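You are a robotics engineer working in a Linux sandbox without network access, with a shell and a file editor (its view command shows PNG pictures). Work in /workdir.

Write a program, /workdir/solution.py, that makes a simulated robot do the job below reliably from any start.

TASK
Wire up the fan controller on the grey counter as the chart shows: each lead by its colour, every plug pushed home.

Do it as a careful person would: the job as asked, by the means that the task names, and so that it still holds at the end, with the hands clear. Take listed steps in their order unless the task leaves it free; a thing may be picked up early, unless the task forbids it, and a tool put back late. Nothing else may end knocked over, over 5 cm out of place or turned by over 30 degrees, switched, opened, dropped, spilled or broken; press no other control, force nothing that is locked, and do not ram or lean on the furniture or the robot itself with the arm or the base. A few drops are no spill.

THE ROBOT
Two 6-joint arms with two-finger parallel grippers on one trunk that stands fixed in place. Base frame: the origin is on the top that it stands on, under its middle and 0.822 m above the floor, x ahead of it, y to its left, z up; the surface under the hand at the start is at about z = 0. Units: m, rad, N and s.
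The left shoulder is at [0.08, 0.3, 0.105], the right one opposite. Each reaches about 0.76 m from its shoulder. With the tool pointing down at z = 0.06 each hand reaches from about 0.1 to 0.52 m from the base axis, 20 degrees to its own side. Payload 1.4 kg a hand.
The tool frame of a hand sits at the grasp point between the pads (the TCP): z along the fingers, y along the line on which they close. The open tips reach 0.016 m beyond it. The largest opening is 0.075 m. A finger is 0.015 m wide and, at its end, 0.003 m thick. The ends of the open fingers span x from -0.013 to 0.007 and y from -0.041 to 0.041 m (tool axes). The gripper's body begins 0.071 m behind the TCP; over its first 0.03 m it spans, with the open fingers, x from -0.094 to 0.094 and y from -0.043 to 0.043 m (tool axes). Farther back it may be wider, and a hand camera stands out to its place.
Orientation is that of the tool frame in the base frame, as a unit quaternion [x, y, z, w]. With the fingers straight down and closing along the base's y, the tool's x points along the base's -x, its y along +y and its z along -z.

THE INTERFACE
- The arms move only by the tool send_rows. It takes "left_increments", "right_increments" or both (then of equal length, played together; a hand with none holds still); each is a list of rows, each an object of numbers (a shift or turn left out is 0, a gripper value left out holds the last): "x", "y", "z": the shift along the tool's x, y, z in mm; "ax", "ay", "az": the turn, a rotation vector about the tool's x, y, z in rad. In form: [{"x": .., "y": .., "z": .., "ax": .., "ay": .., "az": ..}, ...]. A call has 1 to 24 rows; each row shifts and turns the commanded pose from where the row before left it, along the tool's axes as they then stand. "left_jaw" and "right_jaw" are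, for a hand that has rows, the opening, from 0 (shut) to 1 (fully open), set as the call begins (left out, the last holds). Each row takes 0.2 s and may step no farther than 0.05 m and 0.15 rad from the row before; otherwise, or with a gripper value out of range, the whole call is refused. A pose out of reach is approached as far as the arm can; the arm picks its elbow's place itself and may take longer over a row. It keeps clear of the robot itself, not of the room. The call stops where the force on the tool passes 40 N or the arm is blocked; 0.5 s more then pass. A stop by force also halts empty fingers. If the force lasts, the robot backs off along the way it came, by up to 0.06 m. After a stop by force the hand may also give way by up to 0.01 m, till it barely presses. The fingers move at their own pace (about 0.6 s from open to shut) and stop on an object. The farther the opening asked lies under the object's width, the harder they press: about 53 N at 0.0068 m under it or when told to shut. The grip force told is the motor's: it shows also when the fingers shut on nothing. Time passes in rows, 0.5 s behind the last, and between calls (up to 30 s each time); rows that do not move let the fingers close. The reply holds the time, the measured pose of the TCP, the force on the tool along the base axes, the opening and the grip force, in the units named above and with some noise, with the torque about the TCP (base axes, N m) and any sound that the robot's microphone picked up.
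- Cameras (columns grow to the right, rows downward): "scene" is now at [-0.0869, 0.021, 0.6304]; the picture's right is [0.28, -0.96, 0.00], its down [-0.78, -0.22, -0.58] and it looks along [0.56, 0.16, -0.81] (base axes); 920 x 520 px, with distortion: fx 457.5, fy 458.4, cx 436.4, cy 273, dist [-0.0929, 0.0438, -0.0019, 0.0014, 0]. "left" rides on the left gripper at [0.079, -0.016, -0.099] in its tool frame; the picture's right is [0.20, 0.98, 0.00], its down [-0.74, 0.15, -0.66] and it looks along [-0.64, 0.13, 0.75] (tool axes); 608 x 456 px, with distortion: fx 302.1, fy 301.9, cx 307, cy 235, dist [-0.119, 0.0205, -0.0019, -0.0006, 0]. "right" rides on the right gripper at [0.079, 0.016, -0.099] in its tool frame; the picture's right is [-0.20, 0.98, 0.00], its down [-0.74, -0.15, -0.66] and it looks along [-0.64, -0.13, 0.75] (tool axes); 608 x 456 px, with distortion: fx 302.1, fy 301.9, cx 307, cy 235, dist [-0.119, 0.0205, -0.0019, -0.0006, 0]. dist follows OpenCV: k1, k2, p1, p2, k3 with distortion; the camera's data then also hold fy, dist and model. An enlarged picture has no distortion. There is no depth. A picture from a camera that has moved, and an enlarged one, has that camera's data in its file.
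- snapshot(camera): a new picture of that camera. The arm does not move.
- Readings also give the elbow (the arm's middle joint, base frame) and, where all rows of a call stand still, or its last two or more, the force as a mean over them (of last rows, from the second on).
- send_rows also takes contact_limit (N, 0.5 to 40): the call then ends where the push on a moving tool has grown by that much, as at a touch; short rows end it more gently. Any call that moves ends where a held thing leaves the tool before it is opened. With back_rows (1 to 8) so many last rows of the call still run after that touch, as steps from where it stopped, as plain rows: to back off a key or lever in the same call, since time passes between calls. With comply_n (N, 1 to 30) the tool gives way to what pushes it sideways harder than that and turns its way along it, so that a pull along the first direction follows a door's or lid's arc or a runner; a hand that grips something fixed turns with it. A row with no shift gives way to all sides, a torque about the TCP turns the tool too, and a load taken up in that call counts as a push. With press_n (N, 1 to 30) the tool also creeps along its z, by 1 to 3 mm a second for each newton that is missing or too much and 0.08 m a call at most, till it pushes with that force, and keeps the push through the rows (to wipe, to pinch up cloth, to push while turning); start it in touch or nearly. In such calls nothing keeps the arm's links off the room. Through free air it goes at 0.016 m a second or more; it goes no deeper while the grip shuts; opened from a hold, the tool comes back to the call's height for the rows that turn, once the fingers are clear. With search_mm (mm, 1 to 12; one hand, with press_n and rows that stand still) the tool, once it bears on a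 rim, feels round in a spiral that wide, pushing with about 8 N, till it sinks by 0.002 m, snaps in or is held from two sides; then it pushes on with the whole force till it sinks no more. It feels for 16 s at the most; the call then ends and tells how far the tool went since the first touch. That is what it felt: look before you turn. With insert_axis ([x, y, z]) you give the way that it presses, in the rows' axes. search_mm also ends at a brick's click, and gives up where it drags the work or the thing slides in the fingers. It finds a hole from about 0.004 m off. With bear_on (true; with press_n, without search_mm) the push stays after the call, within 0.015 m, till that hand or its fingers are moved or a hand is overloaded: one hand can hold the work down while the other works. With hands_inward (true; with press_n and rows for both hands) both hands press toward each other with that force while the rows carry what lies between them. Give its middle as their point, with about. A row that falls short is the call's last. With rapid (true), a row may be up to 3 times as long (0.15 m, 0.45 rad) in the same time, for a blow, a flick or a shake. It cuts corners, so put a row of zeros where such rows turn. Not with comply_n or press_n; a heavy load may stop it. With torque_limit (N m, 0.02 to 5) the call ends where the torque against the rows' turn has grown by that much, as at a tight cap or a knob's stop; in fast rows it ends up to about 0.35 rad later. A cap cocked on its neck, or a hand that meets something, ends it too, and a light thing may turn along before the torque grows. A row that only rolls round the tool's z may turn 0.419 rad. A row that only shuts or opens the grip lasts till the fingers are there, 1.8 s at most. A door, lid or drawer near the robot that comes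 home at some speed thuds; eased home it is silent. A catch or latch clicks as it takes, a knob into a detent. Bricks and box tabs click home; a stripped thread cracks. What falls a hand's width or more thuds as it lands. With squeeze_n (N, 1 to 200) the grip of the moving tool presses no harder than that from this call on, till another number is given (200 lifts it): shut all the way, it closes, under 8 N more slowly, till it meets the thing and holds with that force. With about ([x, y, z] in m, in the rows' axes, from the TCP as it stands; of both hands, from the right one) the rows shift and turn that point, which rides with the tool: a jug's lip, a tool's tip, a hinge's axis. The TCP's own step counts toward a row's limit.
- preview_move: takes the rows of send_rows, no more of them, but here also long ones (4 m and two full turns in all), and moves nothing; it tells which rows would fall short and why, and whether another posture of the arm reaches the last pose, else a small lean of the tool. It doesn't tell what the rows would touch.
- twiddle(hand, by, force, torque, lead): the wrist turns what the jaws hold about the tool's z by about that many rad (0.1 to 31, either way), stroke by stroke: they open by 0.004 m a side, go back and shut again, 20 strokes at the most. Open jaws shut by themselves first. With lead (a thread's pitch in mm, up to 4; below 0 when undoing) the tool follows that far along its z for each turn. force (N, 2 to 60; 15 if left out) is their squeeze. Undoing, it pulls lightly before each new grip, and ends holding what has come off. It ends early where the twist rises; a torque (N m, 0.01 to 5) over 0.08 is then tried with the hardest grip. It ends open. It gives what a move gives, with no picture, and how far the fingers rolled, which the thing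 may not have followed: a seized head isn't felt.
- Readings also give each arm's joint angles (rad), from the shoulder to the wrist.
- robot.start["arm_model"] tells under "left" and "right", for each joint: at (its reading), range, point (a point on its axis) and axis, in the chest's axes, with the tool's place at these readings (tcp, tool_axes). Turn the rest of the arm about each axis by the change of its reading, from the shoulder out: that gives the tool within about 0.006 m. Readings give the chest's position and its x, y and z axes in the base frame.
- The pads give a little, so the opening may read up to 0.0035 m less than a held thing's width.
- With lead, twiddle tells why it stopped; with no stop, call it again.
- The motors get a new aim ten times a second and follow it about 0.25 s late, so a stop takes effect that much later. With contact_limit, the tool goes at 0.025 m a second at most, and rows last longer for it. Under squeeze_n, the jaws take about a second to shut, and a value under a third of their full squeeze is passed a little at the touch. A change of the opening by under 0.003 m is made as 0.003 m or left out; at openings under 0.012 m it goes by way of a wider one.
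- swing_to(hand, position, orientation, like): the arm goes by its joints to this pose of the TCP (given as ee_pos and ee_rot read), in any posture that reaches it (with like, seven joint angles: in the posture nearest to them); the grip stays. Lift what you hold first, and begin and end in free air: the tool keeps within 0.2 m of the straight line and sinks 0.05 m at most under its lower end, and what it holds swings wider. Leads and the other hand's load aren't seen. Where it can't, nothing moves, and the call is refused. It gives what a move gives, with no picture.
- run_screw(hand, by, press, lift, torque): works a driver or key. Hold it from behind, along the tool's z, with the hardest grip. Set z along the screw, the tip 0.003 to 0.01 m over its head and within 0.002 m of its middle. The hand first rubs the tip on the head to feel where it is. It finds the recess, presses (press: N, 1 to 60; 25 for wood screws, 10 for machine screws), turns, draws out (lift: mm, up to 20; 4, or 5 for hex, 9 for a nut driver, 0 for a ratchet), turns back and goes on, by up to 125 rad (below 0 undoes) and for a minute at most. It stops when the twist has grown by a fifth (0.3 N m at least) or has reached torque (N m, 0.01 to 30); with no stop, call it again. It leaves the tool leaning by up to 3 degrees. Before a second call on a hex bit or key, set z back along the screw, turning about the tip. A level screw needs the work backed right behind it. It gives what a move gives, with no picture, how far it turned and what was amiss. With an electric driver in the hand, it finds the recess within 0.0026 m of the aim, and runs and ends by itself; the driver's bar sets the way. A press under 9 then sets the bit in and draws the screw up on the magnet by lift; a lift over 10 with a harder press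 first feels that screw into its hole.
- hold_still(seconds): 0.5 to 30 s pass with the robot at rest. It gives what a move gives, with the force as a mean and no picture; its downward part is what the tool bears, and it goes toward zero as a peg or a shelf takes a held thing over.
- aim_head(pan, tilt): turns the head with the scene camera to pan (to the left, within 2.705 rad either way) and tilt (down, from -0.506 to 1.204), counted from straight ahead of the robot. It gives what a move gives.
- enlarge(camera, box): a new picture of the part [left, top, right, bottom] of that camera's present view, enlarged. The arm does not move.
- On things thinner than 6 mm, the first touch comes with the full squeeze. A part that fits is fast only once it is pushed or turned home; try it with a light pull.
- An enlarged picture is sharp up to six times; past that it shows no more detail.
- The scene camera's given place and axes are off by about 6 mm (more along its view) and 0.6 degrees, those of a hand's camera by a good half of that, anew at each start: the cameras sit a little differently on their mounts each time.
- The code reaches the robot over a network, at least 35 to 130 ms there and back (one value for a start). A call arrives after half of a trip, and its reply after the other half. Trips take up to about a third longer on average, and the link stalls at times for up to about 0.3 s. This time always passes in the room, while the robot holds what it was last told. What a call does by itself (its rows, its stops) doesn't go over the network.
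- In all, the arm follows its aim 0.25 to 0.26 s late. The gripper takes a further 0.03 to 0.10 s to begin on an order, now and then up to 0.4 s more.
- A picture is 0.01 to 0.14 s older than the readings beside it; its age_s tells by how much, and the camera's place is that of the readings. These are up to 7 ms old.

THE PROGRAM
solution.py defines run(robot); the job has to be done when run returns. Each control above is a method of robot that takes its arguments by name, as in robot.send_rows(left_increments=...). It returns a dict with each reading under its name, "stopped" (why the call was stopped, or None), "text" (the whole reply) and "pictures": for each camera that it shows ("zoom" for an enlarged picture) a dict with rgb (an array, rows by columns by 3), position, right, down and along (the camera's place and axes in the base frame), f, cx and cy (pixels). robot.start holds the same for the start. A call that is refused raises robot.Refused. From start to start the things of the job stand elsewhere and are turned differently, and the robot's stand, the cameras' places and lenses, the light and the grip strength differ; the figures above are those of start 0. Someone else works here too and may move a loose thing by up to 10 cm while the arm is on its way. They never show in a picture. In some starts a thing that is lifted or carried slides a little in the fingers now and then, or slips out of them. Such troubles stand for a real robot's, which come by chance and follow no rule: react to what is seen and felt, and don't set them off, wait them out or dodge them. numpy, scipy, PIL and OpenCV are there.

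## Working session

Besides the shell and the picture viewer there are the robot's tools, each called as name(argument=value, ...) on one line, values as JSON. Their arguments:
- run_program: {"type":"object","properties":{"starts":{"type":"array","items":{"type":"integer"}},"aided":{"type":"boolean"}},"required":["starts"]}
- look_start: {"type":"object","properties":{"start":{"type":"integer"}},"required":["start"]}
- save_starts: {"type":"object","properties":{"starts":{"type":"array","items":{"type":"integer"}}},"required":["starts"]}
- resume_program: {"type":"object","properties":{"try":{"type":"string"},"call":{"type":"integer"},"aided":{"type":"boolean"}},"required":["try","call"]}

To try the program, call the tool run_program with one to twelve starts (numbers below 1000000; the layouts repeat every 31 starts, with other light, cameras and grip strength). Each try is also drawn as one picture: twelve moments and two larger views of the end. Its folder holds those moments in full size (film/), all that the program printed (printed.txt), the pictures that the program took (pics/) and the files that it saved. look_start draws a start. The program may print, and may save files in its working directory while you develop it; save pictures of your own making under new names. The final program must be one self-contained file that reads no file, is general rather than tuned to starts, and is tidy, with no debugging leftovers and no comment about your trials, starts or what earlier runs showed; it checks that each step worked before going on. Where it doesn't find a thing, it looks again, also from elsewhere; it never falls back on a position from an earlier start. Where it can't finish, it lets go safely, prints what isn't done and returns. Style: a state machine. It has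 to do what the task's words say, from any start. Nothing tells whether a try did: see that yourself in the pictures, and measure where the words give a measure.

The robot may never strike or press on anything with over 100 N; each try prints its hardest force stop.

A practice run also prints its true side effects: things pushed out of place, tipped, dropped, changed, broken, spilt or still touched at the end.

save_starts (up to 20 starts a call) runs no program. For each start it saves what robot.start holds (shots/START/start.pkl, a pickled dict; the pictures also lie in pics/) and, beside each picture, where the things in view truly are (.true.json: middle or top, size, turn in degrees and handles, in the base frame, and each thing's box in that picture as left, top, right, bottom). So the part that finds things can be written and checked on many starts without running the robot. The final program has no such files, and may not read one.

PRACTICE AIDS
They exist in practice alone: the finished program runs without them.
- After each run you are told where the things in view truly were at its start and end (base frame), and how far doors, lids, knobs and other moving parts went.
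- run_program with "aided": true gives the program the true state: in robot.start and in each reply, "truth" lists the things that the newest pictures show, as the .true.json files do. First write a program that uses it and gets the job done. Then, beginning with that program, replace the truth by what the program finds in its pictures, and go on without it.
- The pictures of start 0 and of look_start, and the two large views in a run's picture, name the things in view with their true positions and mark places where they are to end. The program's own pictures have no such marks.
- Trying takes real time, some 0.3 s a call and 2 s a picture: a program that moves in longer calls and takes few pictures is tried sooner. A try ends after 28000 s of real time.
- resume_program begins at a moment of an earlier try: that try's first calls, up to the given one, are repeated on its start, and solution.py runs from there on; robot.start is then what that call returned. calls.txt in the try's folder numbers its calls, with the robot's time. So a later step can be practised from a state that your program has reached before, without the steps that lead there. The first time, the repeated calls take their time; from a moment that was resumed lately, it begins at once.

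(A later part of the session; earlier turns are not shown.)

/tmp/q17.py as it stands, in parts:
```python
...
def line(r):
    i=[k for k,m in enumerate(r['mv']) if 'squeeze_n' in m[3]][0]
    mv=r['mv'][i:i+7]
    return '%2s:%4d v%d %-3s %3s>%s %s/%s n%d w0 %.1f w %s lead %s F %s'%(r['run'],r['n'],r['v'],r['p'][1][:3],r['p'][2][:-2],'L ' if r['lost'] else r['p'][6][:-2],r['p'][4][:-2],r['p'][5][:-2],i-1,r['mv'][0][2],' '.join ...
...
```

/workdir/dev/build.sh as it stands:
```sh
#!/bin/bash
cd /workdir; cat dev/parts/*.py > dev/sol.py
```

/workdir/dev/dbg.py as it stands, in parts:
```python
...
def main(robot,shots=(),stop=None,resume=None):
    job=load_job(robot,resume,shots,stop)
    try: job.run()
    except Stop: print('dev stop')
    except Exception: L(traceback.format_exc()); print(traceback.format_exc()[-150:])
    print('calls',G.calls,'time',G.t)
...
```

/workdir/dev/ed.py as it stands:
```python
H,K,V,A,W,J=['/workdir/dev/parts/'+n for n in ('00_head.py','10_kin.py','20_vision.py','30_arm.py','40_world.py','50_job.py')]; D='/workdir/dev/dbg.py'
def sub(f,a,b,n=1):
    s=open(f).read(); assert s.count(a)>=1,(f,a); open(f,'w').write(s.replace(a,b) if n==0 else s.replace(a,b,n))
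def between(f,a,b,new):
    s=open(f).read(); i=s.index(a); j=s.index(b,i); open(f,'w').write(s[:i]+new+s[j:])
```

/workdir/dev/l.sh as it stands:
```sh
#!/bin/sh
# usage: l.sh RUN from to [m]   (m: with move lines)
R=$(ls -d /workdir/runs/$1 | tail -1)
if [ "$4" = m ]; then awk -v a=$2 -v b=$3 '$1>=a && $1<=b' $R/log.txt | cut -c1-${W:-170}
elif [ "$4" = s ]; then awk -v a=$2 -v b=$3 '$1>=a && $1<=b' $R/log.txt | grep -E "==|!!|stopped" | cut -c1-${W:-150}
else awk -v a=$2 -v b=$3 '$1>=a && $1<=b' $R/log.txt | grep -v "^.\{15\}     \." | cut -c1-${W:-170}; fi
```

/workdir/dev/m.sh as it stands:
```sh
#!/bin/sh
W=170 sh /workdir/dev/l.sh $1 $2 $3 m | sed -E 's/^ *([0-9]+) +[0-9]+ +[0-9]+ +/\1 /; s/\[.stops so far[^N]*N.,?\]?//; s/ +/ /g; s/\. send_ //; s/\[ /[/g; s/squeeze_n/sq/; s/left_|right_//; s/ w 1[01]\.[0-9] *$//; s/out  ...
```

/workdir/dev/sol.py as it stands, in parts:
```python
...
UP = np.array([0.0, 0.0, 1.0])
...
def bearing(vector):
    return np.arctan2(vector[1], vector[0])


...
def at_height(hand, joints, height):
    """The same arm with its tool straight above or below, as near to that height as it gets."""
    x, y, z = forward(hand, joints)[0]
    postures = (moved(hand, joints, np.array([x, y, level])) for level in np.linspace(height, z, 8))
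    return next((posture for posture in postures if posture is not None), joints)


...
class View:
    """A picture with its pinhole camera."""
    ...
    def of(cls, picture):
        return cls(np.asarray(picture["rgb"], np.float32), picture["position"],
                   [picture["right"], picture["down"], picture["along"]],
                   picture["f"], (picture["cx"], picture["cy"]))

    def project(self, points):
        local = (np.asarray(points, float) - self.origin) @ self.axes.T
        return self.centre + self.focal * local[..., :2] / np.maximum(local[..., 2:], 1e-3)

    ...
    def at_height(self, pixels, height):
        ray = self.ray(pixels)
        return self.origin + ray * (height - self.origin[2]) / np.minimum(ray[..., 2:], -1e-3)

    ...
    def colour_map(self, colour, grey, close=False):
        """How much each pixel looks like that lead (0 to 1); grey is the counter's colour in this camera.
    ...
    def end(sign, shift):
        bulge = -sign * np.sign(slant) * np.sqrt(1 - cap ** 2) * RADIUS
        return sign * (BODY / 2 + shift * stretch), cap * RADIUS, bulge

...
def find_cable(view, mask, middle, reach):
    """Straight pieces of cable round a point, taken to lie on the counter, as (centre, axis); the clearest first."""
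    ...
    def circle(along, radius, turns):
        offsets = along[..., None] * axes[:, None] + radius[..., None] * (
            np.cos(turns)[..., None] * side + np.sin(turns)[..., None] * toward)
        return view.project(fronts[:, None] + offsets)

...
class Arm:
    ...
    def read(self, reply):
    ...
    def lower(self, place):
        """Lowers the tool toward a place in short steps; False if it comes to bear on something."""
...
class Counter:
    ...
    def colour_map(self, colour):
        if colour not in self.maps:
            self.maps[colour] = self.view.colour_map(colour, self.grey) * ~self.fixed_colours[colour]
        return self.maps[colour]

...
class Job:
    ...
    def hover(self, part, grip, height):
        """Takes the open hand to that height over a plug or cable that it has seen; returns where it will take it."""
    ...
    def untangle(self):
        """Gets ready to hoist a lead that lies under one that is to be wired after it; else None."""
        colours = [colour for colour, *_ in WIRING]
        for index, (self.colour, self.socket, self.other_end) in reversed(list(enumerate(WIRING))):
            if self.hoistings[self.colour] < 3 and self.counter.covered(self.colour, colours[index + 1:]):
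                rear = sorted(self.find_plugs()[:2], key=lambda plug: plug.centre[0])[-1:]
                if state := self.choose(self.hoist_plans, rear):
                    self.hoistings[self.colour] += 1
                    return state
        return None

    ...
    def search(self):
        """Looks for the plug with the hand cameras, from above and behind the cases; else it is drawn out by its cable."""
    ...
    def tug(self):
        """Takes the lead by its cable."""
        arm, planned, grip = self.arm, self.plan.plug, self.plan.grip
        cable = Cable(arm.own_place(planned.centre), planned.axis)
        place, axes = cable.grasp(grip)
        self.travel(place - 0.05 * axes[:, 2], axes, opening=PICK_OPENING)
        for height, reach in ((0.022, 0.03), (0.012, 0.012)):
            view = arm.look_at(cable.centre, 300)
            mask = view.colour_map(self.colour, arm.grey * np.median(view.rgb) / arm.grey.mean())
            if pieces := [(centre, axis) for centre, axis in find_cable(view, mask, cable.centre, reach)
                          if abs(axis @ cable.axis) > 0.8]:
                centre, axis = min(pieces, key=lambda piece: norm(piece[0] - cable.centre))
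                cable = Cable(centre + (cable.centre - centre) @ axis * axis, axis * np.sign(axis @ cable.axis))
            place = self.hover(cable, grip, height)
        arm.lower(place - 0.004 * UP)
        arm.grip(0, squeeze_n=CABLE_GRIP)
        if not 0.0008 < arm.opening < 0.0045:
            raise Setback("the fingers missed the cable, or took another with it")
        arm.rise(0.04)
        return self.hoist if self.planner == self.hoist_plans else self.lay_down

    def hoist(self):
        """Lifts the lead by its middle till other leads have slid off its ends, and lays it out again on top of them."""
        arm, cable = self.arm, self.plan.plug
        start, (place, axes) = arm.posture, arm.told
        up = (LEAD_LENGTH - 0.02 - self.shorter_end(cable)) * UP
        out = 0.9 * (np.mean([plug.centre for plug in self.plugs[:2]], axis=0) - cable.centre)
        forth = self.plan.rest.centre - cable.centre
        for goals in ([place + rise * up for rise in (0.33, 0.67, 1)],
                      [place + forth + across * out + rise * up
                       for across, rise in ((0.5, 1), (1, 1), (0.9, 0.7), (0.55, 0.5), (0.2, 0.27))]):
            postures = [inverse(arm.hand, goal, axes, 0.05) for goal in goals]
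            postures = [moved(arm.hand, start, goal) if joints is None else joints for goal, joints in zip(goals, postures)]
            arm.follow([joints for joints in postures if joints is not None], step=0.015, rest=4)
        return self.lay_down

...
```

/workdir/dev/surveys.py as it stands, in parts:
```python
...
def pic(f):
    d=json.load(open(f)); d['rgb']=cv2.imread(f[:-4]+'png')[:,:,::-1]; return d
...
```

View /workdir/view/m0.png

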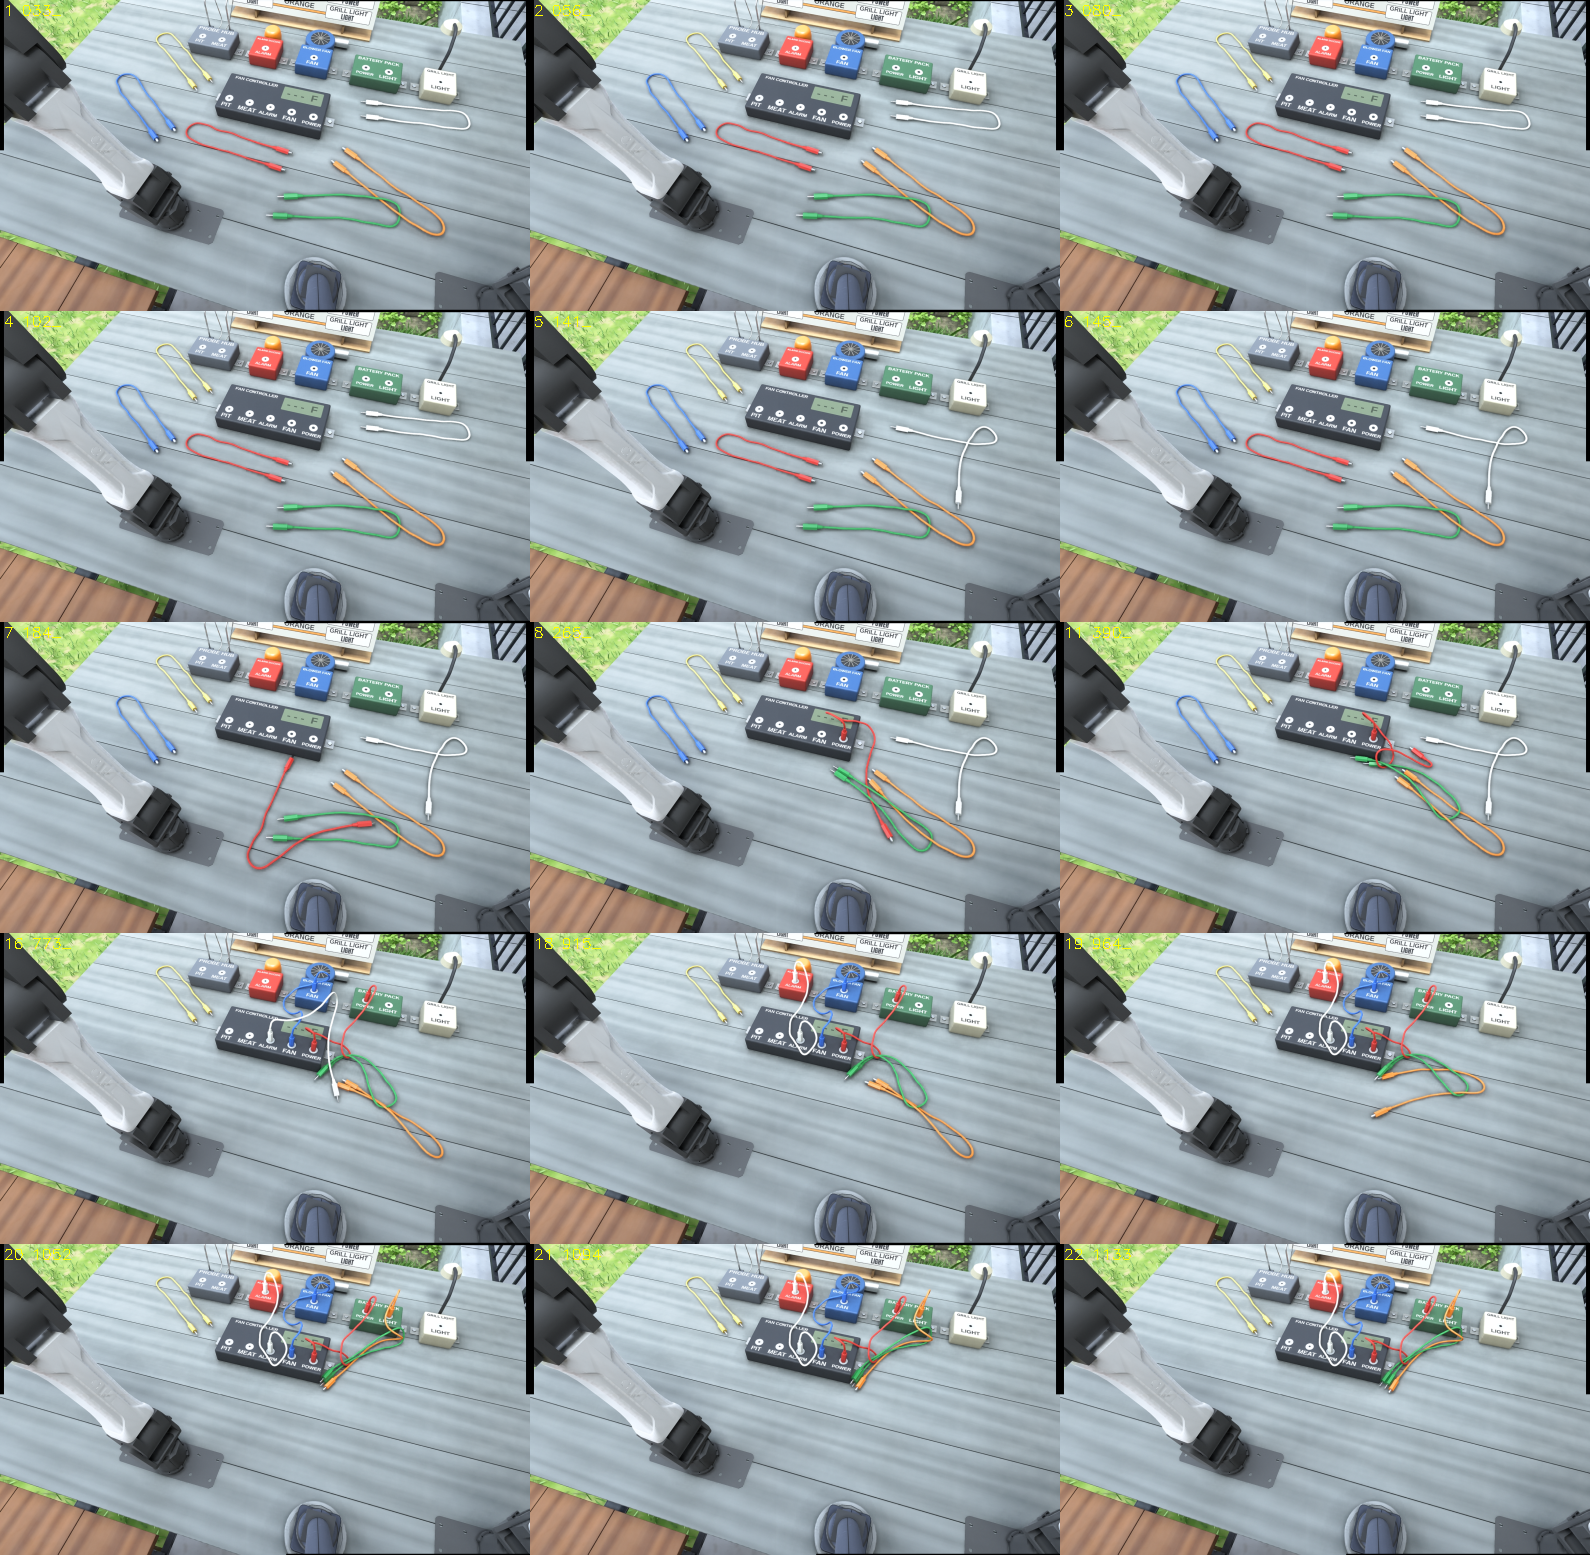

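```bash
cd /workdir && ls runs/075_start263/pics | sort -n | grep png | sed -n 22,42p | tr '\n' ' '; python - <<'E'
import cv2,numpy as np,glob,os
fs=sorted(glob.glob('runs/075_start263/pics/*_zoom.png'),key=lambda f:int(os.path.basename(f).split('_')[0]))
ims=[]
for f in fs:
    n=int(os.path.basename(f).split('_')[0])
    if 37<=n<102:
        im=cv2.imread(f)
        if im.shape[1]<700: im=cv2.resize(im,(500,375)); cv2.putText(im,str(n),(3,15),0,0.5,(0,0,255),1); ims.append(im)
print(len(ims)); cv2.imwrite('view/m0.png',np.vstack([np.hstack(ims[0:6:2]),np.hstack(ims[1:6:2])]))
E
grep -n "def find_cable" -A24 dev/parts/20_vision.py; sed -n 36,56p runs/075_start263/calls.txt | tr '\n' ';'
```

```text
030_zoom.png 031_zoom.png 032_zoom.png 033_zoom.png 034_zoom.png 035_zoom.png 036_zoom.png 039_zoom.png 041_zoom.png 056_zoom.png 057_zoom.png 058_zoom.png 059_zoom.png 063_zoom.png 065_zoom.png 080_zoom.png 081_zoom.png 082_zoom.png 083_zoom.png 086_zoom.png 088_zoom.png 6
208:def find_cable(view, mask, middle, reach):
209-    """Straight pieces of cable round a point, taken to lie on the counter, as (centre, axis); the clearest first."""
210-    steps = np.arange(-reach, reach, 0.0015)
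211-    points = lattice(middle[0] + steps, middle[1] + steps, [CABLE_RADIUS])
212-    points = points[sample(mask, view.project(points)) > 0.6]
213-    if not len(points):
214-        return []
215-    axes = direction(np.radians(np.arange(0, 180, 12)))
216-    lines = points[:, None, None] + np.linspace(-0.011, 0.011, 7)[:, None] * axes[:, None]
217-    core, left, right = (sample(mask, view.project(lines + aside * np.cross(UP, axes)[:, None])).mean(axis=2)
218-                         for aside in (0, 0.0045, -0.0045))
219-    scores, pieces = core - (left + right) / 2, []
220-    for index in np.argsort(-scores.max(axis=1)):
221-        if scores[index].max() > 0.65 and all(norm(points[index] - centre) > 0.012 for centre, _ in pieces):
222-            pieces.append((points[index], axes[scores[index].argmax()]))
223-    return pieces
224-
225-
226-def fit_hand_camera(views):
227-    """Where a hand camera truly sits (tool frame), from the edges of the open fingers; also the fit's score."""
228-    edges = sum(view.edge_map() for view in views) / len(views)
229-    lines = np.concatenate([FINGER_EDGES, FINGER_EDGES * [1, -1, 1]])
230-
231-    def score(shifts, edges):
232-        ends = views[0].project(lines - shifts[:, None, None, :])
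36 31.1 s enlarge;37 34.3 s send_rows;38 34.4 s enlarge;39 35.8 s send_rows;40 36.6 s send_rows;41 37.4 s send_rows;42 38.2 s send_rows;43 39.1 s send_rows;44 39.9 s send_rows;45 42.3 s send_rows;46 44.0 s send_rows;47 45.6 s send_rows;48 49.6 s send_rows;49 50.4 s swing_to;50 50.5 s enlarge;51 50.7 s enlarge;52 50.8 s enlarge;53 50.9 s enlarge;54 60.9 s send_rows;55 62.5 s send_rows;56 62.6 s enlarge;
```

View /workdir/view/m0.png

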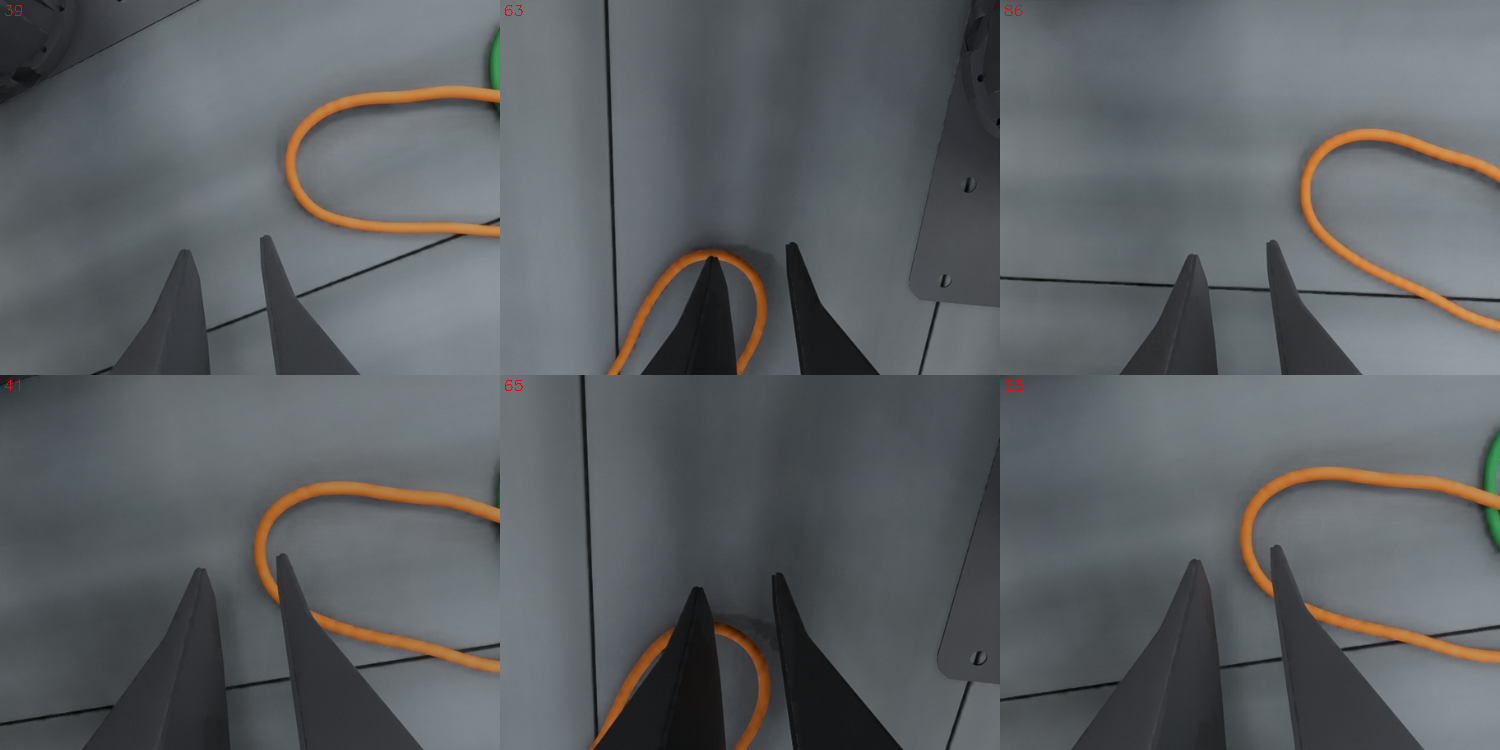

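```bash
cd /workdir && cat > dev/tugs.py <<'E'
import re,glob,sys
for pat in sys.argv[1:]:
  for r in sorted(glob.glob('/workdir/runs/'+pat)):
    try: L=open(r+'/log.txt').read().splitlines()
    except OSError: continue
    for i,l in enumerate(L):
        if '== tug' in l:
            seg=[]
            for m in L[i+1:]:
                if '== ' in m or '!!' in m: end=m; break
                seg.append(m)
            cab=[len(re.findall(r'\[-?\d',m)) for m in seg if ' cable ' in m]
            rows=[(float(x[3]),float(x[6]),float(x[7]),'squeeze' in m) for m in seg if (x:=re.search(r'p \[ *(\S+) +(\S+) +(\S+) *\] F \[ *(\S+) +(\S+) +(\S+) *\] w (\S+)',m))]
            g=[k for k,x in enumerate(rows) if x[3]]
            w=l.split(); tilt=re.search(r'tilt (\S+)',l)[1]
            if g: k=g[0]; print(r[-12:],w[0],w[5][:3],w[8][0],'t',tilt,cab,'z',[x[0] for x in rows[k-3:k]],'Fz',[x[1] for x in rows[max(k-5,0):k]],'w',rows[k][2],'MISS' if '!!' in end else end.split()[4])
E
python dev/tugs.py '074*' '069*' '07[0-2]*' '068*' | cut -c1-170 | tail -70
```

```text
074_start250 34 whi r t 0 [4, 2] z [20.3, 17.0, 15.2] Fz [1.3, 1.0, -0.4, 0.4, 11.9] w 3.0 hoist
074_start250 1121 gre l t -14 [4, 3] z [24.8, 21.1, 20.3] Fz [0.6, 0.3, 0.6, 4.2, 11.0] w 2.6 lay_down
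074_start250 1206 gre r t 14 [4, 2] z [24.2, 21.3, 19.9] Fz [-0.1, 0.9, 0.3, 0.7, 4.8] w 3.0 lay_down
074_start251 340 red r t 0 [0, 0] z [19.2, 15.6, 14.2] Fz [0.4, 0.8, 1.7, 1.0, 10.4] w 0.0 MISS
074_start251 364 red r t 0 [2, 0] z [20.4, 18.3, 17.5] Fz [1.0, 1.4, 1.4, 2.1, 9.7] w 0.0 MISS
074_start251 392 red l t -14 [0, 0] z [19.7, 18.6, 18.0] Fz [0.7, -0.3, 0.2, 4.6, 8.2] w 0.0 MISS
074_start251 418 red r t -14 [1, 1] z [21.7, 19.8, 17.1] Fz [1.0, -0.2, 1.0, 0.4, 7.5] w 0.0 MISS
074_start251 447 red l t -14 [0, 0] z [20.3, 19.0, 18.3] Fz [0.4, 0.1, -0.3, 4.4, 8.8] w 0.0 MISS
074_start251 473 red r t -14 [2, 2] z [23.1, 18.7, 17.2] Fz [0.2, 1.3, 1.5, 0.6, 9.1] w 0.0 MISS
074_start251 514 red r t -14 [0, 0] z [21.6, 18.3, 17.2] Fz [1.2, 1.5, 1.5, 2.5, 12.9] w 0.0 MISS
074_start251 555 red r t -14 [4, 3] z [21.3, 18.1, 16.4] Fz [0.8, 0.6, 0.1, 1.0, 11.2] w 2.7 lay_down
074_start253 182 red l t -14 [4, 3] z [24.8, 21.1, 18.3] Fz [1.1, 0.0, 0.8, 0.9, 8.4] w 2.9 lay_down
074_start253 1968 yel l t -14 [1, 0] z [30.8, 26.5, 25.5] Fz [1.0, 0.5, 1.1, -0.1, 8.2] w 0.0 MISS
074_start256 1216 gre l t 0 [4, 3] z [21.7, 18.3, 17.7] Fz [0.9, 0.0, -0.1, 1.0, 9.8] w 5.8 MISS
074_start256 1277 gre l t 0 [4, 3] z [27.8, 23.2, 20.8] Fz [1.2, -0.3, 0.8, 0.4, 6.0] w 3.4 lay_down
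074_start256 1687 yel l t 14 [4, 3] z [20.8, 17.3, 16.4] Fz [-0.3, 0.2, 1.1, 0.7, 9.3] w 2.9 lay_down
074_start256 1730 yel l t 14 [4, 3] z [23.1, 19.9, 18.0] Fz [0.9, 1.1, 0.8, 3.3, 11.0] w 4.3 lay_down
074_start273 34 ora l t 0 [1, 0] z [24.1, 22.4, 21.0] Fz [0.3, -0.6, 0.9, 2.1, 9.3] w 0.0 MISS
074_start273 53 ora l t 0 [4, 2] z [22.2, 19.2, 18.0] Fz [0.4, 0.9, 0.7, 1.0, 8.2] w 3.0 hoist
069_start198 20 blu l t 0 [4, 2] z [24.9, 21.9, 20.7] Fz [0.5, -0.7, 0.6, 0.3, 7.8] w 3.2 hoist
069_start198 151 red l t 29 [4, 2] z [24.5, 20.1, 16.4] Fz [0.6, 0.0, -0.3, 0.4, 0.6] w 0.0 MISS
069_start201 20 ora r t 14 [4, 1] z [21.9, 18.1, 15.5] Fz [1.1, 0.7, 1.4, -0.6, 0.4] w 3.2 hoist
069_start202 20 blu l t 0 [4, 2] z [18.7, 15.9, 15.5] Fz [1.0, 0.6, 0.3, 3.1, 11.7] w 2.7 hoist
068_start157 20 whi r t 0 [2, 3] z [17.9, 15.9, 15.4] Fz [0.5, 0.3, 1.5, 4.5, 12.2] w 3.2 hoist
068_start157 57 whi r t 0 [3, 2] z [21.4, 18.3, 15.6] Fz [0.6, 0.9, 0.3, 0.8, 5.2] w 3.2 hoist
068_start165 20 whi r t 0 [4, 2] z [19.3, 15.9, 14.9] Fz [1.1, 0.3, 1.0, 0.3, 13.3] w 3.0 hoist
068_start165 56 whi r t 0 [4, 2] z [21.5, 17.9, 15.5] Fz [-0.4, 0.5, 1.4, 0.4, 5.6] w 3.0 hoist
068_start166 20 ora r t 0 [4, 2] z [18.0, 15.1, 13.5] Fz [-0.1, 0.9, 0.6, -0.1, 8.2] w 3.2 hoist
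068_start167 20 blu l t 0 [4, 2] z [24.0, 20.7, 19.8] Fz [1.6, 0.5, 1.0, 1.1, 11.8] w 2.9 hoist
068_start169 20 whi r t 0 [4, 2] z [24.5, 20.4, 17.4] Fz [1.2, 0.3, 0.8, 0.2, 5.5] w 3.2 hoist
068_start170 20 ora r t 14 [4, 2] z [22.5, 18.5, 14.9] Fz [0.6, 0.9, 0.4, 0.2, -0.2] w 3.3 hoist
068_start178 20 ora r t 0 [3, 2] z [18.9, 15.6, 14.7] Fz [1.0, 0.4, 0.6, 0.4, 14.7] w 3.0 hoist
068_start180 20 ora l t 0 [4, 2] z [20.0, 18.7, 16.6] Fz [-0.2, 0.7, -0.3, 0.4, 3.3] w 2.9 hoist
068_start181 20 ora r t 0 [4, 2] z [22.4, 19.2, 17.4] Fz [0.4, 0.2, -0.1, 0.7, 8.5] w 3.1 hoist
068_start182 20 ora r t 14 [4, 2] z [26.4, 22.9, 20.9] Fz [1.6, 0.1, 0.6, 2.1, 11.0] w 3.2 hoist
/068_start47 20 blu l t 0 [4, 2] z [19.0, 16.2, 14.2] Fz [-0.3, 0.0, 0.2, 1.9, 8.8] w 3.1 hoist
```

```bash
cd /workdir && cat dev/dbg.py | sed -n '1,45p;76,140p' | cut -c1-260
```

```text
"""dev-only tracing: wraps sol's functions, writes log.txt and overlay jpgs into the run folder."""
import time; T0=time.time()
import sys,os,pickle,functools,traceback; sys.path.insert(0,'/workdir/dev')
import numpy as np, cv2, sol
from sol import *
np.set_printoptions(precision=1,suppress=True,linewidth=200)
class G: n=0; calls=0; t=0; job=None; log=None; truth=None; state=''; shots=True; stop=None
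def L(*a): print('%4d %4.0f %4.0f'%(G.calls,G.t,time.time()-T0),*a,file=G.log,flush=True)
def mm(v): return np.round(np.asarray(v)*1000,1)
def bgr(V): return np.ascontiguousarray(np.clip(V.rgb,0,255)[:,:,::-1].astype(np.uint8))
def save(im,tag):
    G.n+=1; os.makedirs('dbg',exist_ok=True); cv2.imwrite('dbg/%04d_%s.jpg'%(G.calls,tag),im,[1,88])
def ln(im,a,b,c=(255,0,255)): cv2.line(im,tuple((a*16).astype(int)),tuple((b*16).astype(int)),c,1,cv2.LINE_AA,4)
class Proxy:
    def __init__(s,r): s._r=r; s.start=r.start; s.Refused=r.Refused
    def __getattr__(s,k):
        f=getattr(s._r,k)
        def g(**a):
            rep=f(**a); G.calls+=1; G.t=rep.get('time',G.t)
            if 'truth' in rep: G.truth=rep['truth']
            if k in('send_rows','swing_to'):
                h=a.get('hand') or ('left' if 'left_increments' in a else 'right')
                ex=[l[:150] for l in rep['text'].split('\n') if not l.startswith(('stops so far','left_','right_','chest','head pan','time','left joints','right joints'))]
                o={x:(round(v,3) if isinstance(v,float) else v) for x,v in a.items() if not x.endswith('ments') and x not in('hand','position','orientation','like')}
                L('     .',k[:5],h[0],len(a.get(h+'_increments',[])),o or '','p',mm(rep[h+'_ee_pos']),'F',np.array(rep[h+'_wrist_force']),'w',mm(rep[h+'_gripper_width']),ex or '')
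            return rep
        return g
def hook(obj,name,after):
    f=getattr(obj,name)
    @functools.wraps(f)
    def g(*a,**k):
        r=f(*a,**k); after(r,*a,**k); return r
    setattr(obj,name,g)
def desc(p): return (round(float(p.score),2),mm(p.centre).round().astype(int).tolist(),int(np.degrees(p.heading)),int(np.degrees(p.dip)))
def arrow(im,view,p):
    u=view.project([p.centre-p.axis*BODY/2,p.centre+p.axis*BODY/2]).astype(int); cv2.arrowedLine(im,tuple(u[0]),tuple(u[1]),(255,0,255),1,tipLength=0.2); cv2.putText(im,'%.2f'%p.score,tuple(u[1]+[15,0]),0,0.6,(255,0,255),2)
def a_loose(r,c,colour,view,*a,**k):
    im=bgr(view)
    for p in r[:4]: arrow(im,view,p)
    L('  plugs',colour,[desc(p) for p in r[:3]]); save(im,'scene')
def a_fit(r,view,mask,colour,*a,**k):
    if G.state in('survey','search','clear_away'): return
    dump('loose',view,a,r); p=Plug(*r); im=bgr(view); arrow(im,view,p); L('  seen',desc(p),'rise %d'%np.degrees(np.arcsin(r[1][2])),'moved',mm(r[0]-a[0])); save(im,'find')
def dump(tag,view,*a):
    os.makedirs('fits',exist_ok=True); pickle.dump((cv2.imencode('.jpg',bgr(view),[1,96])[1],view.origin,view.axes,view.focal,view.centre,G.job.arm.grey,G.job.colour,a),open('fits/%04d_%s.pkl'%(G.calls,tag),'wb'))
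hook(Counter,'loose_plugs',a_loose); hook(sol,'fit_loose_plug',a_fit); hook(sol,'fit_held_plug',a_held); hook(sol,'fit_ring',a_ring); hook(sol,'fit_hand_camera',a_cal); hook(sol,'fit_panel',a_panel)
class Stop(Exception): pass
def state(name):
    f=getattr(Job,name)
    @functools.wraps(f)
    def g(s):
        G.job=s; G.state=name
        if s.counter.origin is not None:
            snap(s,name)
            if G.stop and G.stop(s,name): raise Stop()
        L('==',name,s.colour,s.socket,s.arm.hand if s.arm else '',*(['at',mm(s.plan.plug.centre).round(),'cost %.2f tilt %d roll %d flip %d'%(s.plan.cost,np.degrees(s.plan.grip.tilt),np.degrees(s.plan.grip.roll),s.plan.grip.flipped),(mm(s.plan.rest.centre),int
        try: r=f(s)
        except Exception as e:
            L('!!',type(e).__name__,e); raise
        finally:
            if G.shots and name in G.shots: save(bgr(View.of(s.robot.snapshot(camera='scene')['pictures']['scene'])),'after_'+name)
        return r
    setattr(Job,name,g)
for n in 'prepare survey pick lay_down carry back_off stand swing aim enter withdraw push release recover finish tug inspect nudge reseat search clear_away confirm sweep hoist'.split():
    if hasattr(Job,n): state(n)
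def snap(s,name):
    os.makedirs('st',exist_ok=True); c=s.counter
    if getattr(G,'viewid',None)!=id(c.view) and c.view is not None:
        G.viewid=id(c.view); G.viewfile=os.path.abspath('st/view%d.pkl'%G.calls); v=c.view
        pickle.dump(((cv2.imencode('.jpg',bgr(v),[1,95])[1],v.origin,v.axes,v.focal,v.centre),{k:(np.packbits(v),v.shape) for k,v in c.fixed_colours.items()}),open(G.viewfile,'wb'))
    def lite(v): return View(np.zeros(v.rgb.shape[:2]+(0,),np.uint8),v.origin,v.axes,v.focal,v.centre) if isinstance(v,View) else v
    pickle.dump(dict(calls=G.calls,state=name,hand=s.arm.hand if s.arm else None,view=getattr(G,'viewfile',None),arms={h:{k:lite(v) for k,v in vars(a).items() if k!='robot'} for h,a in s.arms.items()},
        counter={k:(View(np.zeros(v.rgb.shape[:2]+(0,),np.uint8),v.origin,v.axes,v.focal,v.centre) if isinstance(v,View) else v) for k,v in vars(c).items() if k not in('robot','view','maps','fixed_colours')},
        seatings={n:replace(x,arm=x.arm.hand) for n,x in s.seatings.items()},job={k:v for k,v in vars(s).items() if k not in('arms','robot','counter','arm','stroke','seatings') and not callable(v)},stroke=s.stroke and {k:v for k,v in vars(s.stroke).items() if 
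def load_job(robot,resume=None,shots=(),stop=None):
    G.log=open('log.txt','w'); G.shots=shots; G.stop=stop; job=Job.__new__(Job); robot=Proxy(robot)
    if resume:
        run,n=resume; import glob; d=pickle.load(open(glob.glob('/workdir/runs/%s/st/%d.pkl'%(run,n))[0],'rb')); G.calls=d['calls']
        robot.start=dict(robot.start); robot.start['pictures']=pickle.load(open('/workdir/shots/0/start.pkl','rb'))['pictures']
    job.__init__(robot); G.job=job
    if resume:
        for h,a in job.arms.items(): vars(a).update(d['arms'][h])
        vars(job.counter).update(d['counter']); vars(job).update(d['job']); job.arm=job.arms.get(d.get('hand'))
        job.seatings={n:replace(x,arm=job.arms[x.arm]) for n,x in d.get('seatings',{}).items()}
        if d.get('stroke'): job.stroke=Stroke.__new__(Stroke); vars(job.stroke).update(d['stroke'],arm=job.arm)
        if d.get('view'):
            (j,*cam),fixed=pickle.load(open(d['view'],'rb')); job.counter.view=View(cv2.imdecode(j,1)[:,:,::-1].astype(np.float32),*cam)
        else: fixed=d.get('fixed',{})
        job.counter.fixed_colours={k:np.unpackbits(v)[:s[0]*s[1]].reshape(s)>0 for k,(v,s) in fixed.items()}
        job.prepare=getattr(job,d.get('state','survey')); job.planner=job.plans
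    return job
def main(robot,shots=(),stop=None,resume=None):
    job=load_job(robot,resume,shots,stop)
    try: job.run()
    except Stop: print('dev stop')
    except Exception: L(traceback.format_exc()); print(traceback.format_exc()[-150:])
    print('calls',G.calls,'time',G.t)
def shot(job,tag,point=None,width=200):
    if point is None: V=View.of(job.robot.snapshot(camera='scene')['pictures']['scene'])
    else:
        u=job.counter.lens.project(point); V=enlarge(job.robot,'scene',[u[0]-width/2,u[1]-width*.375,u[0]+width/2,u[1]+width*.375])
    save(bgr(V),tag)
def a_follow(r,arm,*a,**k):
    if G.state=='hoist' and G.shots and 'hoist' in G.shots: shot(G.job,'after_up')
hook(Arm,'follow',a_follow)
```

```bash
cd /workdir && cat > /tmp/a.py <<'E'
import sys; sys.path.insert(0,'/workdir/dev')
from surveys import *
np.set_printoptions(precision=1,suppress=True)
ims=[]
for n in ('039','041','063','065','086','088'):
    v=View.of(pic('runs/075_start263/pics/%s_zoom.json'%n)); grey=np.median(v.rgb.reshape(-1,3),axis=0)
    m=v.colour_map('orange',grey); mid=v.at_height(np.array(v.rgb.shape[1::-1])/2,0.002)
    ps=find_cable(v,m,mid,0.03); print(n,mid*1000,[(c*1000,int(np.degrees(bearing(a)))) for c,a in ps])
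    im=np.clip(v.rgb[...,::-1],0,255).astype(np.uint8).copy()
    for c,a in ps:
        u=v.project([c-0.011*a,c+0.011*a]).astype(int); cv2.line(im,tuple(u[0]),tuple(u[1]),(255,0,255),1)
    cv2.circle(im,tuple(v.project(mid).astype(int)),4,(0,255,0),1); ims.append(cv2.resize(im,(500,375)))
cv2.imwrite('view/m0.png',np.vstack([np.hstack(ims[0:6:2]),np.hstack(ims[1:6:2])]))
E
python /tmp/a.py
```

```text
039 [ 169.  -233.2    2. ] [(array([ 190. , -207.7,    2. ]), 48), (array([ 179.5, -213.7,    2. ]), 12), (array([ 158.5, -206.2,    2. ]), 119), (array([ 167.5, -215.2,    2. ]), 168)]
041 [ 171.1 -216.7    2. ] [(array([ 153.1, -188.2,    2. ]), 84), (array([ 199.6, -188.2,    2. ]), 59), (array([ 168.1, -210.7,    2. ]), 168), (array([ 157.6, -204.7,    2. ]), 132), (array([ 180.1, -210.7,    2. ]), 12)]
063 [ 164.9 -218.8    2. ] []
065 [ 163.8 -217.4    2. ] [(array([ 166.8, -188.9,    2. ]), 144)]
086 [ 177.6 -234.9    2. ] [(array([ 186.6, -209.4,    2. ]), 24), (array([ 173.1, -210.9,    2. ]), 168)]
088 [ 178.8 -212.9    2. ] [(array([ 178.8, -211.4,    2. ]), 12), (array([ 154.8, -188.9,    2. ]), 84), (array([ 204.3, -185.9,    2. ]), 59), (array([ 157.8, -202.4,    2. ]), 119), (array([ 166.8, -211.4,    2. ]), 168)]
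```

View /workdir/view/m0.png

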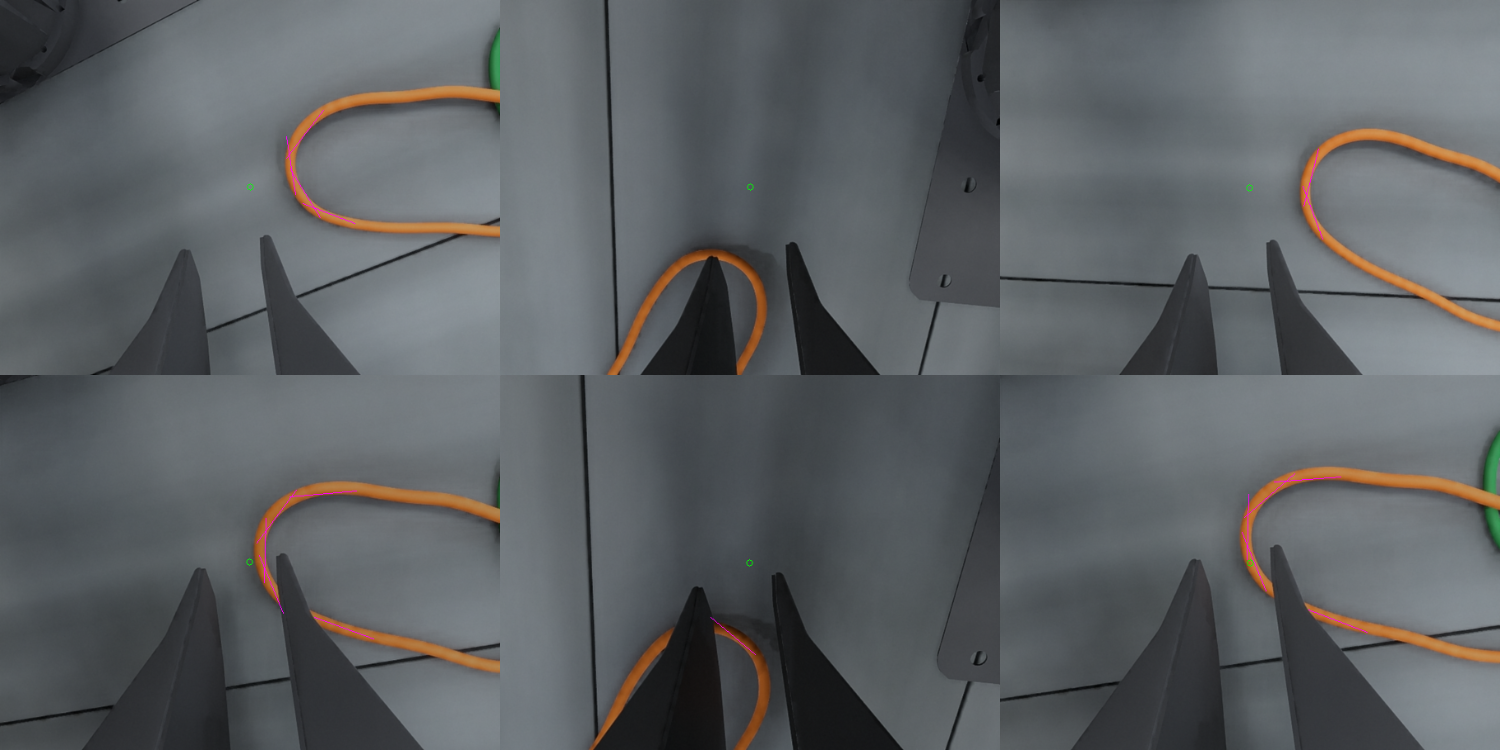

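```bash
cd /workdir && grep -v "send_rows$\|enlarge$\|swing_to$" runs/075_start264/calls.txt | head; cat > /tmp/e.py <<'E'
import sys; sys.path.insert(0,'dev')
from ed import *
sub(J,"""            place = self.hover(cable, grip, height)
        arm.lower(place - 0.004 * UP)
""","""            place = self.hover(cable, grip, height)
        arm.lower(place - 0.016 * UP)  # till the fingers' ends bear on the counter
""")
sub(J,"if self.hoistings[self.colour] < 3 and","if self.hoistings[self.colour] < 6 and")
sub(J,"""        arm, cable = self.arm, self.plan.plug
        start, (place, axes)""","""        arm, cable = self.arm, self.plan.plug
        self.hoistings[self.colour] += 1  # a hoist counts double, a missed grip single
        start, (place, axes)""")
E
python /tmp/e.py; sh dev/build.sh; cat > solution.py <<'E'
import sys; sys.path.insert(0,'/workdir/dev')
import dbg
def run(robot): dbg.main(robot,shots=('hoist','lay_down'),stop=lambda j,n:n=='clear_away')
E
```

```text
13 17.3 s aim_head
14 17.3 s snapshot
```

run_program(starts=[263,273])

```text
start 263: the program ran to its end; ended at 78 s after 75 calls; force stops 0; side effects: none; picture: runs/076_start263/film.png
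truly, at the start (base frame, m): yellow lead middle [0.475, 0.492, 0.002]; yellow plug middle [0.378, 0.401, 0.006], turned 143.0 degrees; yellow plug middle [0.413, 0.374, 0.006], turned -38.0 degrees; green lead middle [0.165, -0.038, 0.003]; green plug middle [0.112, 0.094, 0.006], turned 14.0 degrees; green plug middle [0.156, 0.085, 0.006], turned 18.0 degrees; white lead middle [0.438, -0.175, 0.002]; white plug middle [0.398, -0.048, 0.006], turned -172.0 degrees; white plug middle [0.441, -0.042, 0.006], turned 8.0 degrees; blue lead middle [0.305, 0.516, 0.002]; red lead middle [0.244, 0.259, 0.002]; red plug middle [0.211, 0.132, 0.006], turned 175.0 degrees; red plug middle [0.255, 0.128, 0.006], turned 140.0 degrees; orange lead middle [0.21, -0.124, 0.004]; orange plug middle [0.249, 0.0, 0.006], turned 154.0 degrees; orange plug middle [0.288, -0.018, 0.006], turned 154.0 degrees
truly, at the end (base frame, m): yellow lead middle [0.475, 0.492, 0.002]; yellow plug middle [0.378, 0.401, 0.006], turned 143.0 degrees; yellow plug middle [0.413, 0.374, 0.006], turned -38.0 degrees; green lead middle [0.175, -0.035, 0.003]; green plug middle [0.112, 0.088, 0.006], turned -159.0 degrees; green plug middle [0.151, 0.089, 0.006], turned 21.0 degrees; white lead middle [0.438, -0.175, 0.002]; white plug middle [0.398, -0.048, 0.006], turned -172.0 degrees; white plug middle [0.441, -0.042, 0.006], turned 8.0 degrees; blue lead middle [0.305, 0.516, 0.002]; blue plug middle [0.214, 0.422, 0.006], turned 145.0 degrees; blue plug middle [0.25, 0.397, 0.006], turned 145.0 degrees; red lead middle [0.244, 0.259, 0.002]; red plug middle [0.211, 0.132, 0.006], turned 175.0 degrees; red plug middle [0.255, 0.128, 0.006], turned 140.0 degrees; orange lead middle [0.22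, -0.149, 0.003]
dev stop
calls 75 time 77.0

start 273: the program ran to its end; ended at 120 s after 93 calls; force stops 0; side effects: none; picture: runs/076_start273/film.png
truly, at the start (base frame, m): yellow lead middle [0.421, 0.586, 0.002]; yellow plug middle [0.344, 0.478, 0.006], turned 154.0 degrees; yellow plug middle [0.383, 0.458, 0.006], turned -26.0 degrees; green lead middle [0.25, -0.087, 0.005]; green plug middle [0.182, 0.026, 0.006], turned 30.0 degrees; green plug middle [0.206, 0.034, 0.006], turned 21.0 degrees; white lead middle [0.405, -0.147, 0.002]; white plug middle [0.392, -0.015, 0.006], turned 176.0 degrees; white plug middle [0.436, -0.018, 0.006], turned -4.0 degrees; blue lead middle [0.098, 0.481, 0.002]; red lead middle [0.263, 0.328, 0.002]; red plug middle [0.197, 0.215, 0.006], turned 160.0 degrees; red plug middle [0.238, 0.2, 0.006], turned 124.0 degrees; orange lead middle [0.229, 0.003, 0.007]; orange plug middle [0.155, 0.114, 0.006], turned 34.0 degrees; orange plug middle [0.213, 0.123, 0.006], turned 4.0 degrees
truly, at the end (base frame, m): yellow lead middle [0.421, 0.586, 0.002]; yellow plug middle [0.344, 0.478, 0.006], turned 154.0 degrees; yellow plug middle [0.383, 0.458, 0.006], turned -26.0 degrees; green lead middle [0.248, -0.095, 0.004]; green plug middle [0.186, 0.019, 0.006], turned 31.0 degrees; green plug middle [0.208, 0.028, 0.006], turned -162.0 degrees; white lead middle [0.405, -0.147, 0.002]; white plug middle [0.392, -0.015, 0.006], turned 176.0 degrees; white plug middle [0.436, -0.018, 0.006], turned -4.0 degrees; blue lead middle [0.098, 0.481, 0.002]; blue plug middle [0.135, 0.355, 0.006], turned -154.0 degrees; blue plug middle [0.174, 0.375, 0.006], turned -154.0 degrees;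 red lead middle [0.263, 0.328, 0.002]; red plug middle [0.197, 0.215, 0.006], turned 160.0 degrees; red plug middle [0.238, 0.2, 0.006], turned 124.0 degrees; orange lead middle [0.256, -0.06, 0.01]
orange lead, battery LIGHT: the fingers missed the cable, or took another with it
dev stop
calls 93 time 119.3
```

```bash
cd /workdir && python dev/tugs.py '076*'; W=120 sh dev/m.sh 076_start263 34 52; W=120 sh dev/m.sh 076_start273 34 47; ls runs/076_start273/pics | sort -n | grep png | sed -n 26,40p | tr '\n' ' '
```

```text
076_start263 34 ora r t 29 [3, 2] z [14.8, 11.7, 11.2] Fz [0.5, 0.5, 1.0, 2.6, 6.8] w 3.0 hoist
076_start273 34 ora l t 0 [1, 0] z [22.9, 22.0, 21.1] Fz [0.0, 0.5, 2.7, 5.0, 8.5] w 0.0 MISS
076_start273 53 ora l t 0 [4, 3] z [24.2, 21.4, 19.7] Fz [1.4, 0.4, 0.8, 2.3, 10.7] w 3.0 hoist
34 plugs orange [(0.87, [247, -14, 6], 62, 0), (0.81, [287, -32, 6], 63, 0)]
34 == tug orange battery LIGHT right at [171. -230. 2.] cost 0.54 tilt 29 roll 0 flip 0 (array([170.7, -229.8, 2. ]), 16
35 r 18 {'jaw': 0.267} p [197.7 -238.1 66. ] F [-0.5 -0.4 0. ] w 20.5 
36 cable [[15.0, 24.0], [-14.0, 28.0], [2.0, 20.0]]
37 r 6 {'contact_limit': 15, 'jaw': 0.267} p [179.3 -210.4 41.8] F [0.5 0.2 0.9] w 20.5 
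38 cable [[0.0, 4.0], [-12.0, 8.0]]
39 r 3 {'contact_limit': 15, 'jaw': 0.267} p [177.2 -206.2 32.6] F [0.6 -0.5 0.8] w 20.5 
40 r 1 p [177. -206.3 29.2] F [-0.5 -0.2 0.4] w 20.5 
41 r 1 p [177. -206.2 25.7] F [-0.5 -0.3 0.6] w 20.5 
42 r 1 p [177.6 -206. 22. ] F [0. 0.2 0.5] w 20.5 
43 r 1 p [177.6 -206.1 18.6] F [-0.7 0.4 0.5] w 20.5 
44 r 1 p [176.3 -206.1 14.8] F [-0.1 0.1 1. ] w 20.5 
45 r 1 p [176.6 -205.7 11.7] F [-0.6 0.3 2.6] w 20.5 
46 r 1 p [174.1 -206. 11.2] F [2.9 0.1 6.8] w 20.2 
47 r 4 {'sq': 20, 'jaw': 0.0} p [172.3 -202.7 11.2] F [4.3 0.5 5.5] w 3.0 
48 r 5 p [180. -202.3 42.3] F [0.6 -1.1 -0.8] w 3.0 
48 == hoist orange battery LIGHT right
49 r 18 p [179.6 -204.5 232.9] F [-1.1 0.3 -0.4] w 3.0 
51 r 24 p [256.2 -34.1 248.4] F [0.3 0.3 0.3] w 3.0 
52 r 18 p [193.7 -166.4 123.5] F [0.6 0.4 0.4] w 3.0 
34 plugs orange [(0.96, [150, 108, 6], 119, 0), (0.88, [209, 117, 6], 92, 0)]
34 == tug orange battery LIGHT left at [273. -81. 2.] cost 0.33 tilt 0 roll 0 flip 0 (array([273.3, -80.8, 2. ]), 48)
35 l 24 {'jaw': 0.267} p [214.4 292.3 151.5] F [0.8 -0.1 -0.4] w 19.8 
36 l 23 {'jaw': 0.267} p [271.9 -80. 68.8] F [0.2 -0.7 0.1] w 19.8 
37 cable [[18.0, 27.0]]
38 l 7 {'contact_limit': 15, 'jaw': 0.267} p [280. -86. 35.7] F [1.3 -0.2 0. ] w 19.8 
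39 cable []
40 l 3 {'contact_limit': 15, 'jaw': 0.267} p [281.7 -83.2 24.8] F [1.4 -2.4 0.5] w 19.8 
41 l 1 p [281.8 -82.9 22.9] F [1. -2.4 2.7] w 19.8 
42 l 1 p [281.9 -82.7 22. ] F [0.9 -2.5 5. ] w 19.8 
43 l 1 p [281.4 -82.8 21.1] F [0.6 -1.6 8.5] w 19.8 
44 l 4 {'sq': 20, 'jaw': 0.0} p [277.3 -81. 20.9] F [-3.7 1.7 4.3] w 0.0 
44 !! Setback the fingers missed the cable, or took another with it
44 == recover orange battery LIGHT left
45 l 4 {'sq': 200, 'jaw': 0.267} p [279.4 -82. 22.3] F [0.4 -0.7 2.8] w 20.1 
46 l 5 p [283.1 -87.1 54. ] F [-0.4 1.1 -0.9] w 20.1 
46 == survey orange battery LIGHT left
47 l 24 p [342.1 582.2 240.1] F [1. 1.3 1.4] w 20.1 
034_zoom.png 035_zoom.png 036_zoom.png 041_zoom.png 043_zoom.png 057_zoom.png 058_zoom.png 059_zoom.png 060_zoom.png 064_zoom.png 067_zoom.png 078_scene.png 082_scene.png 083_scene.png 100_scene.png 
```

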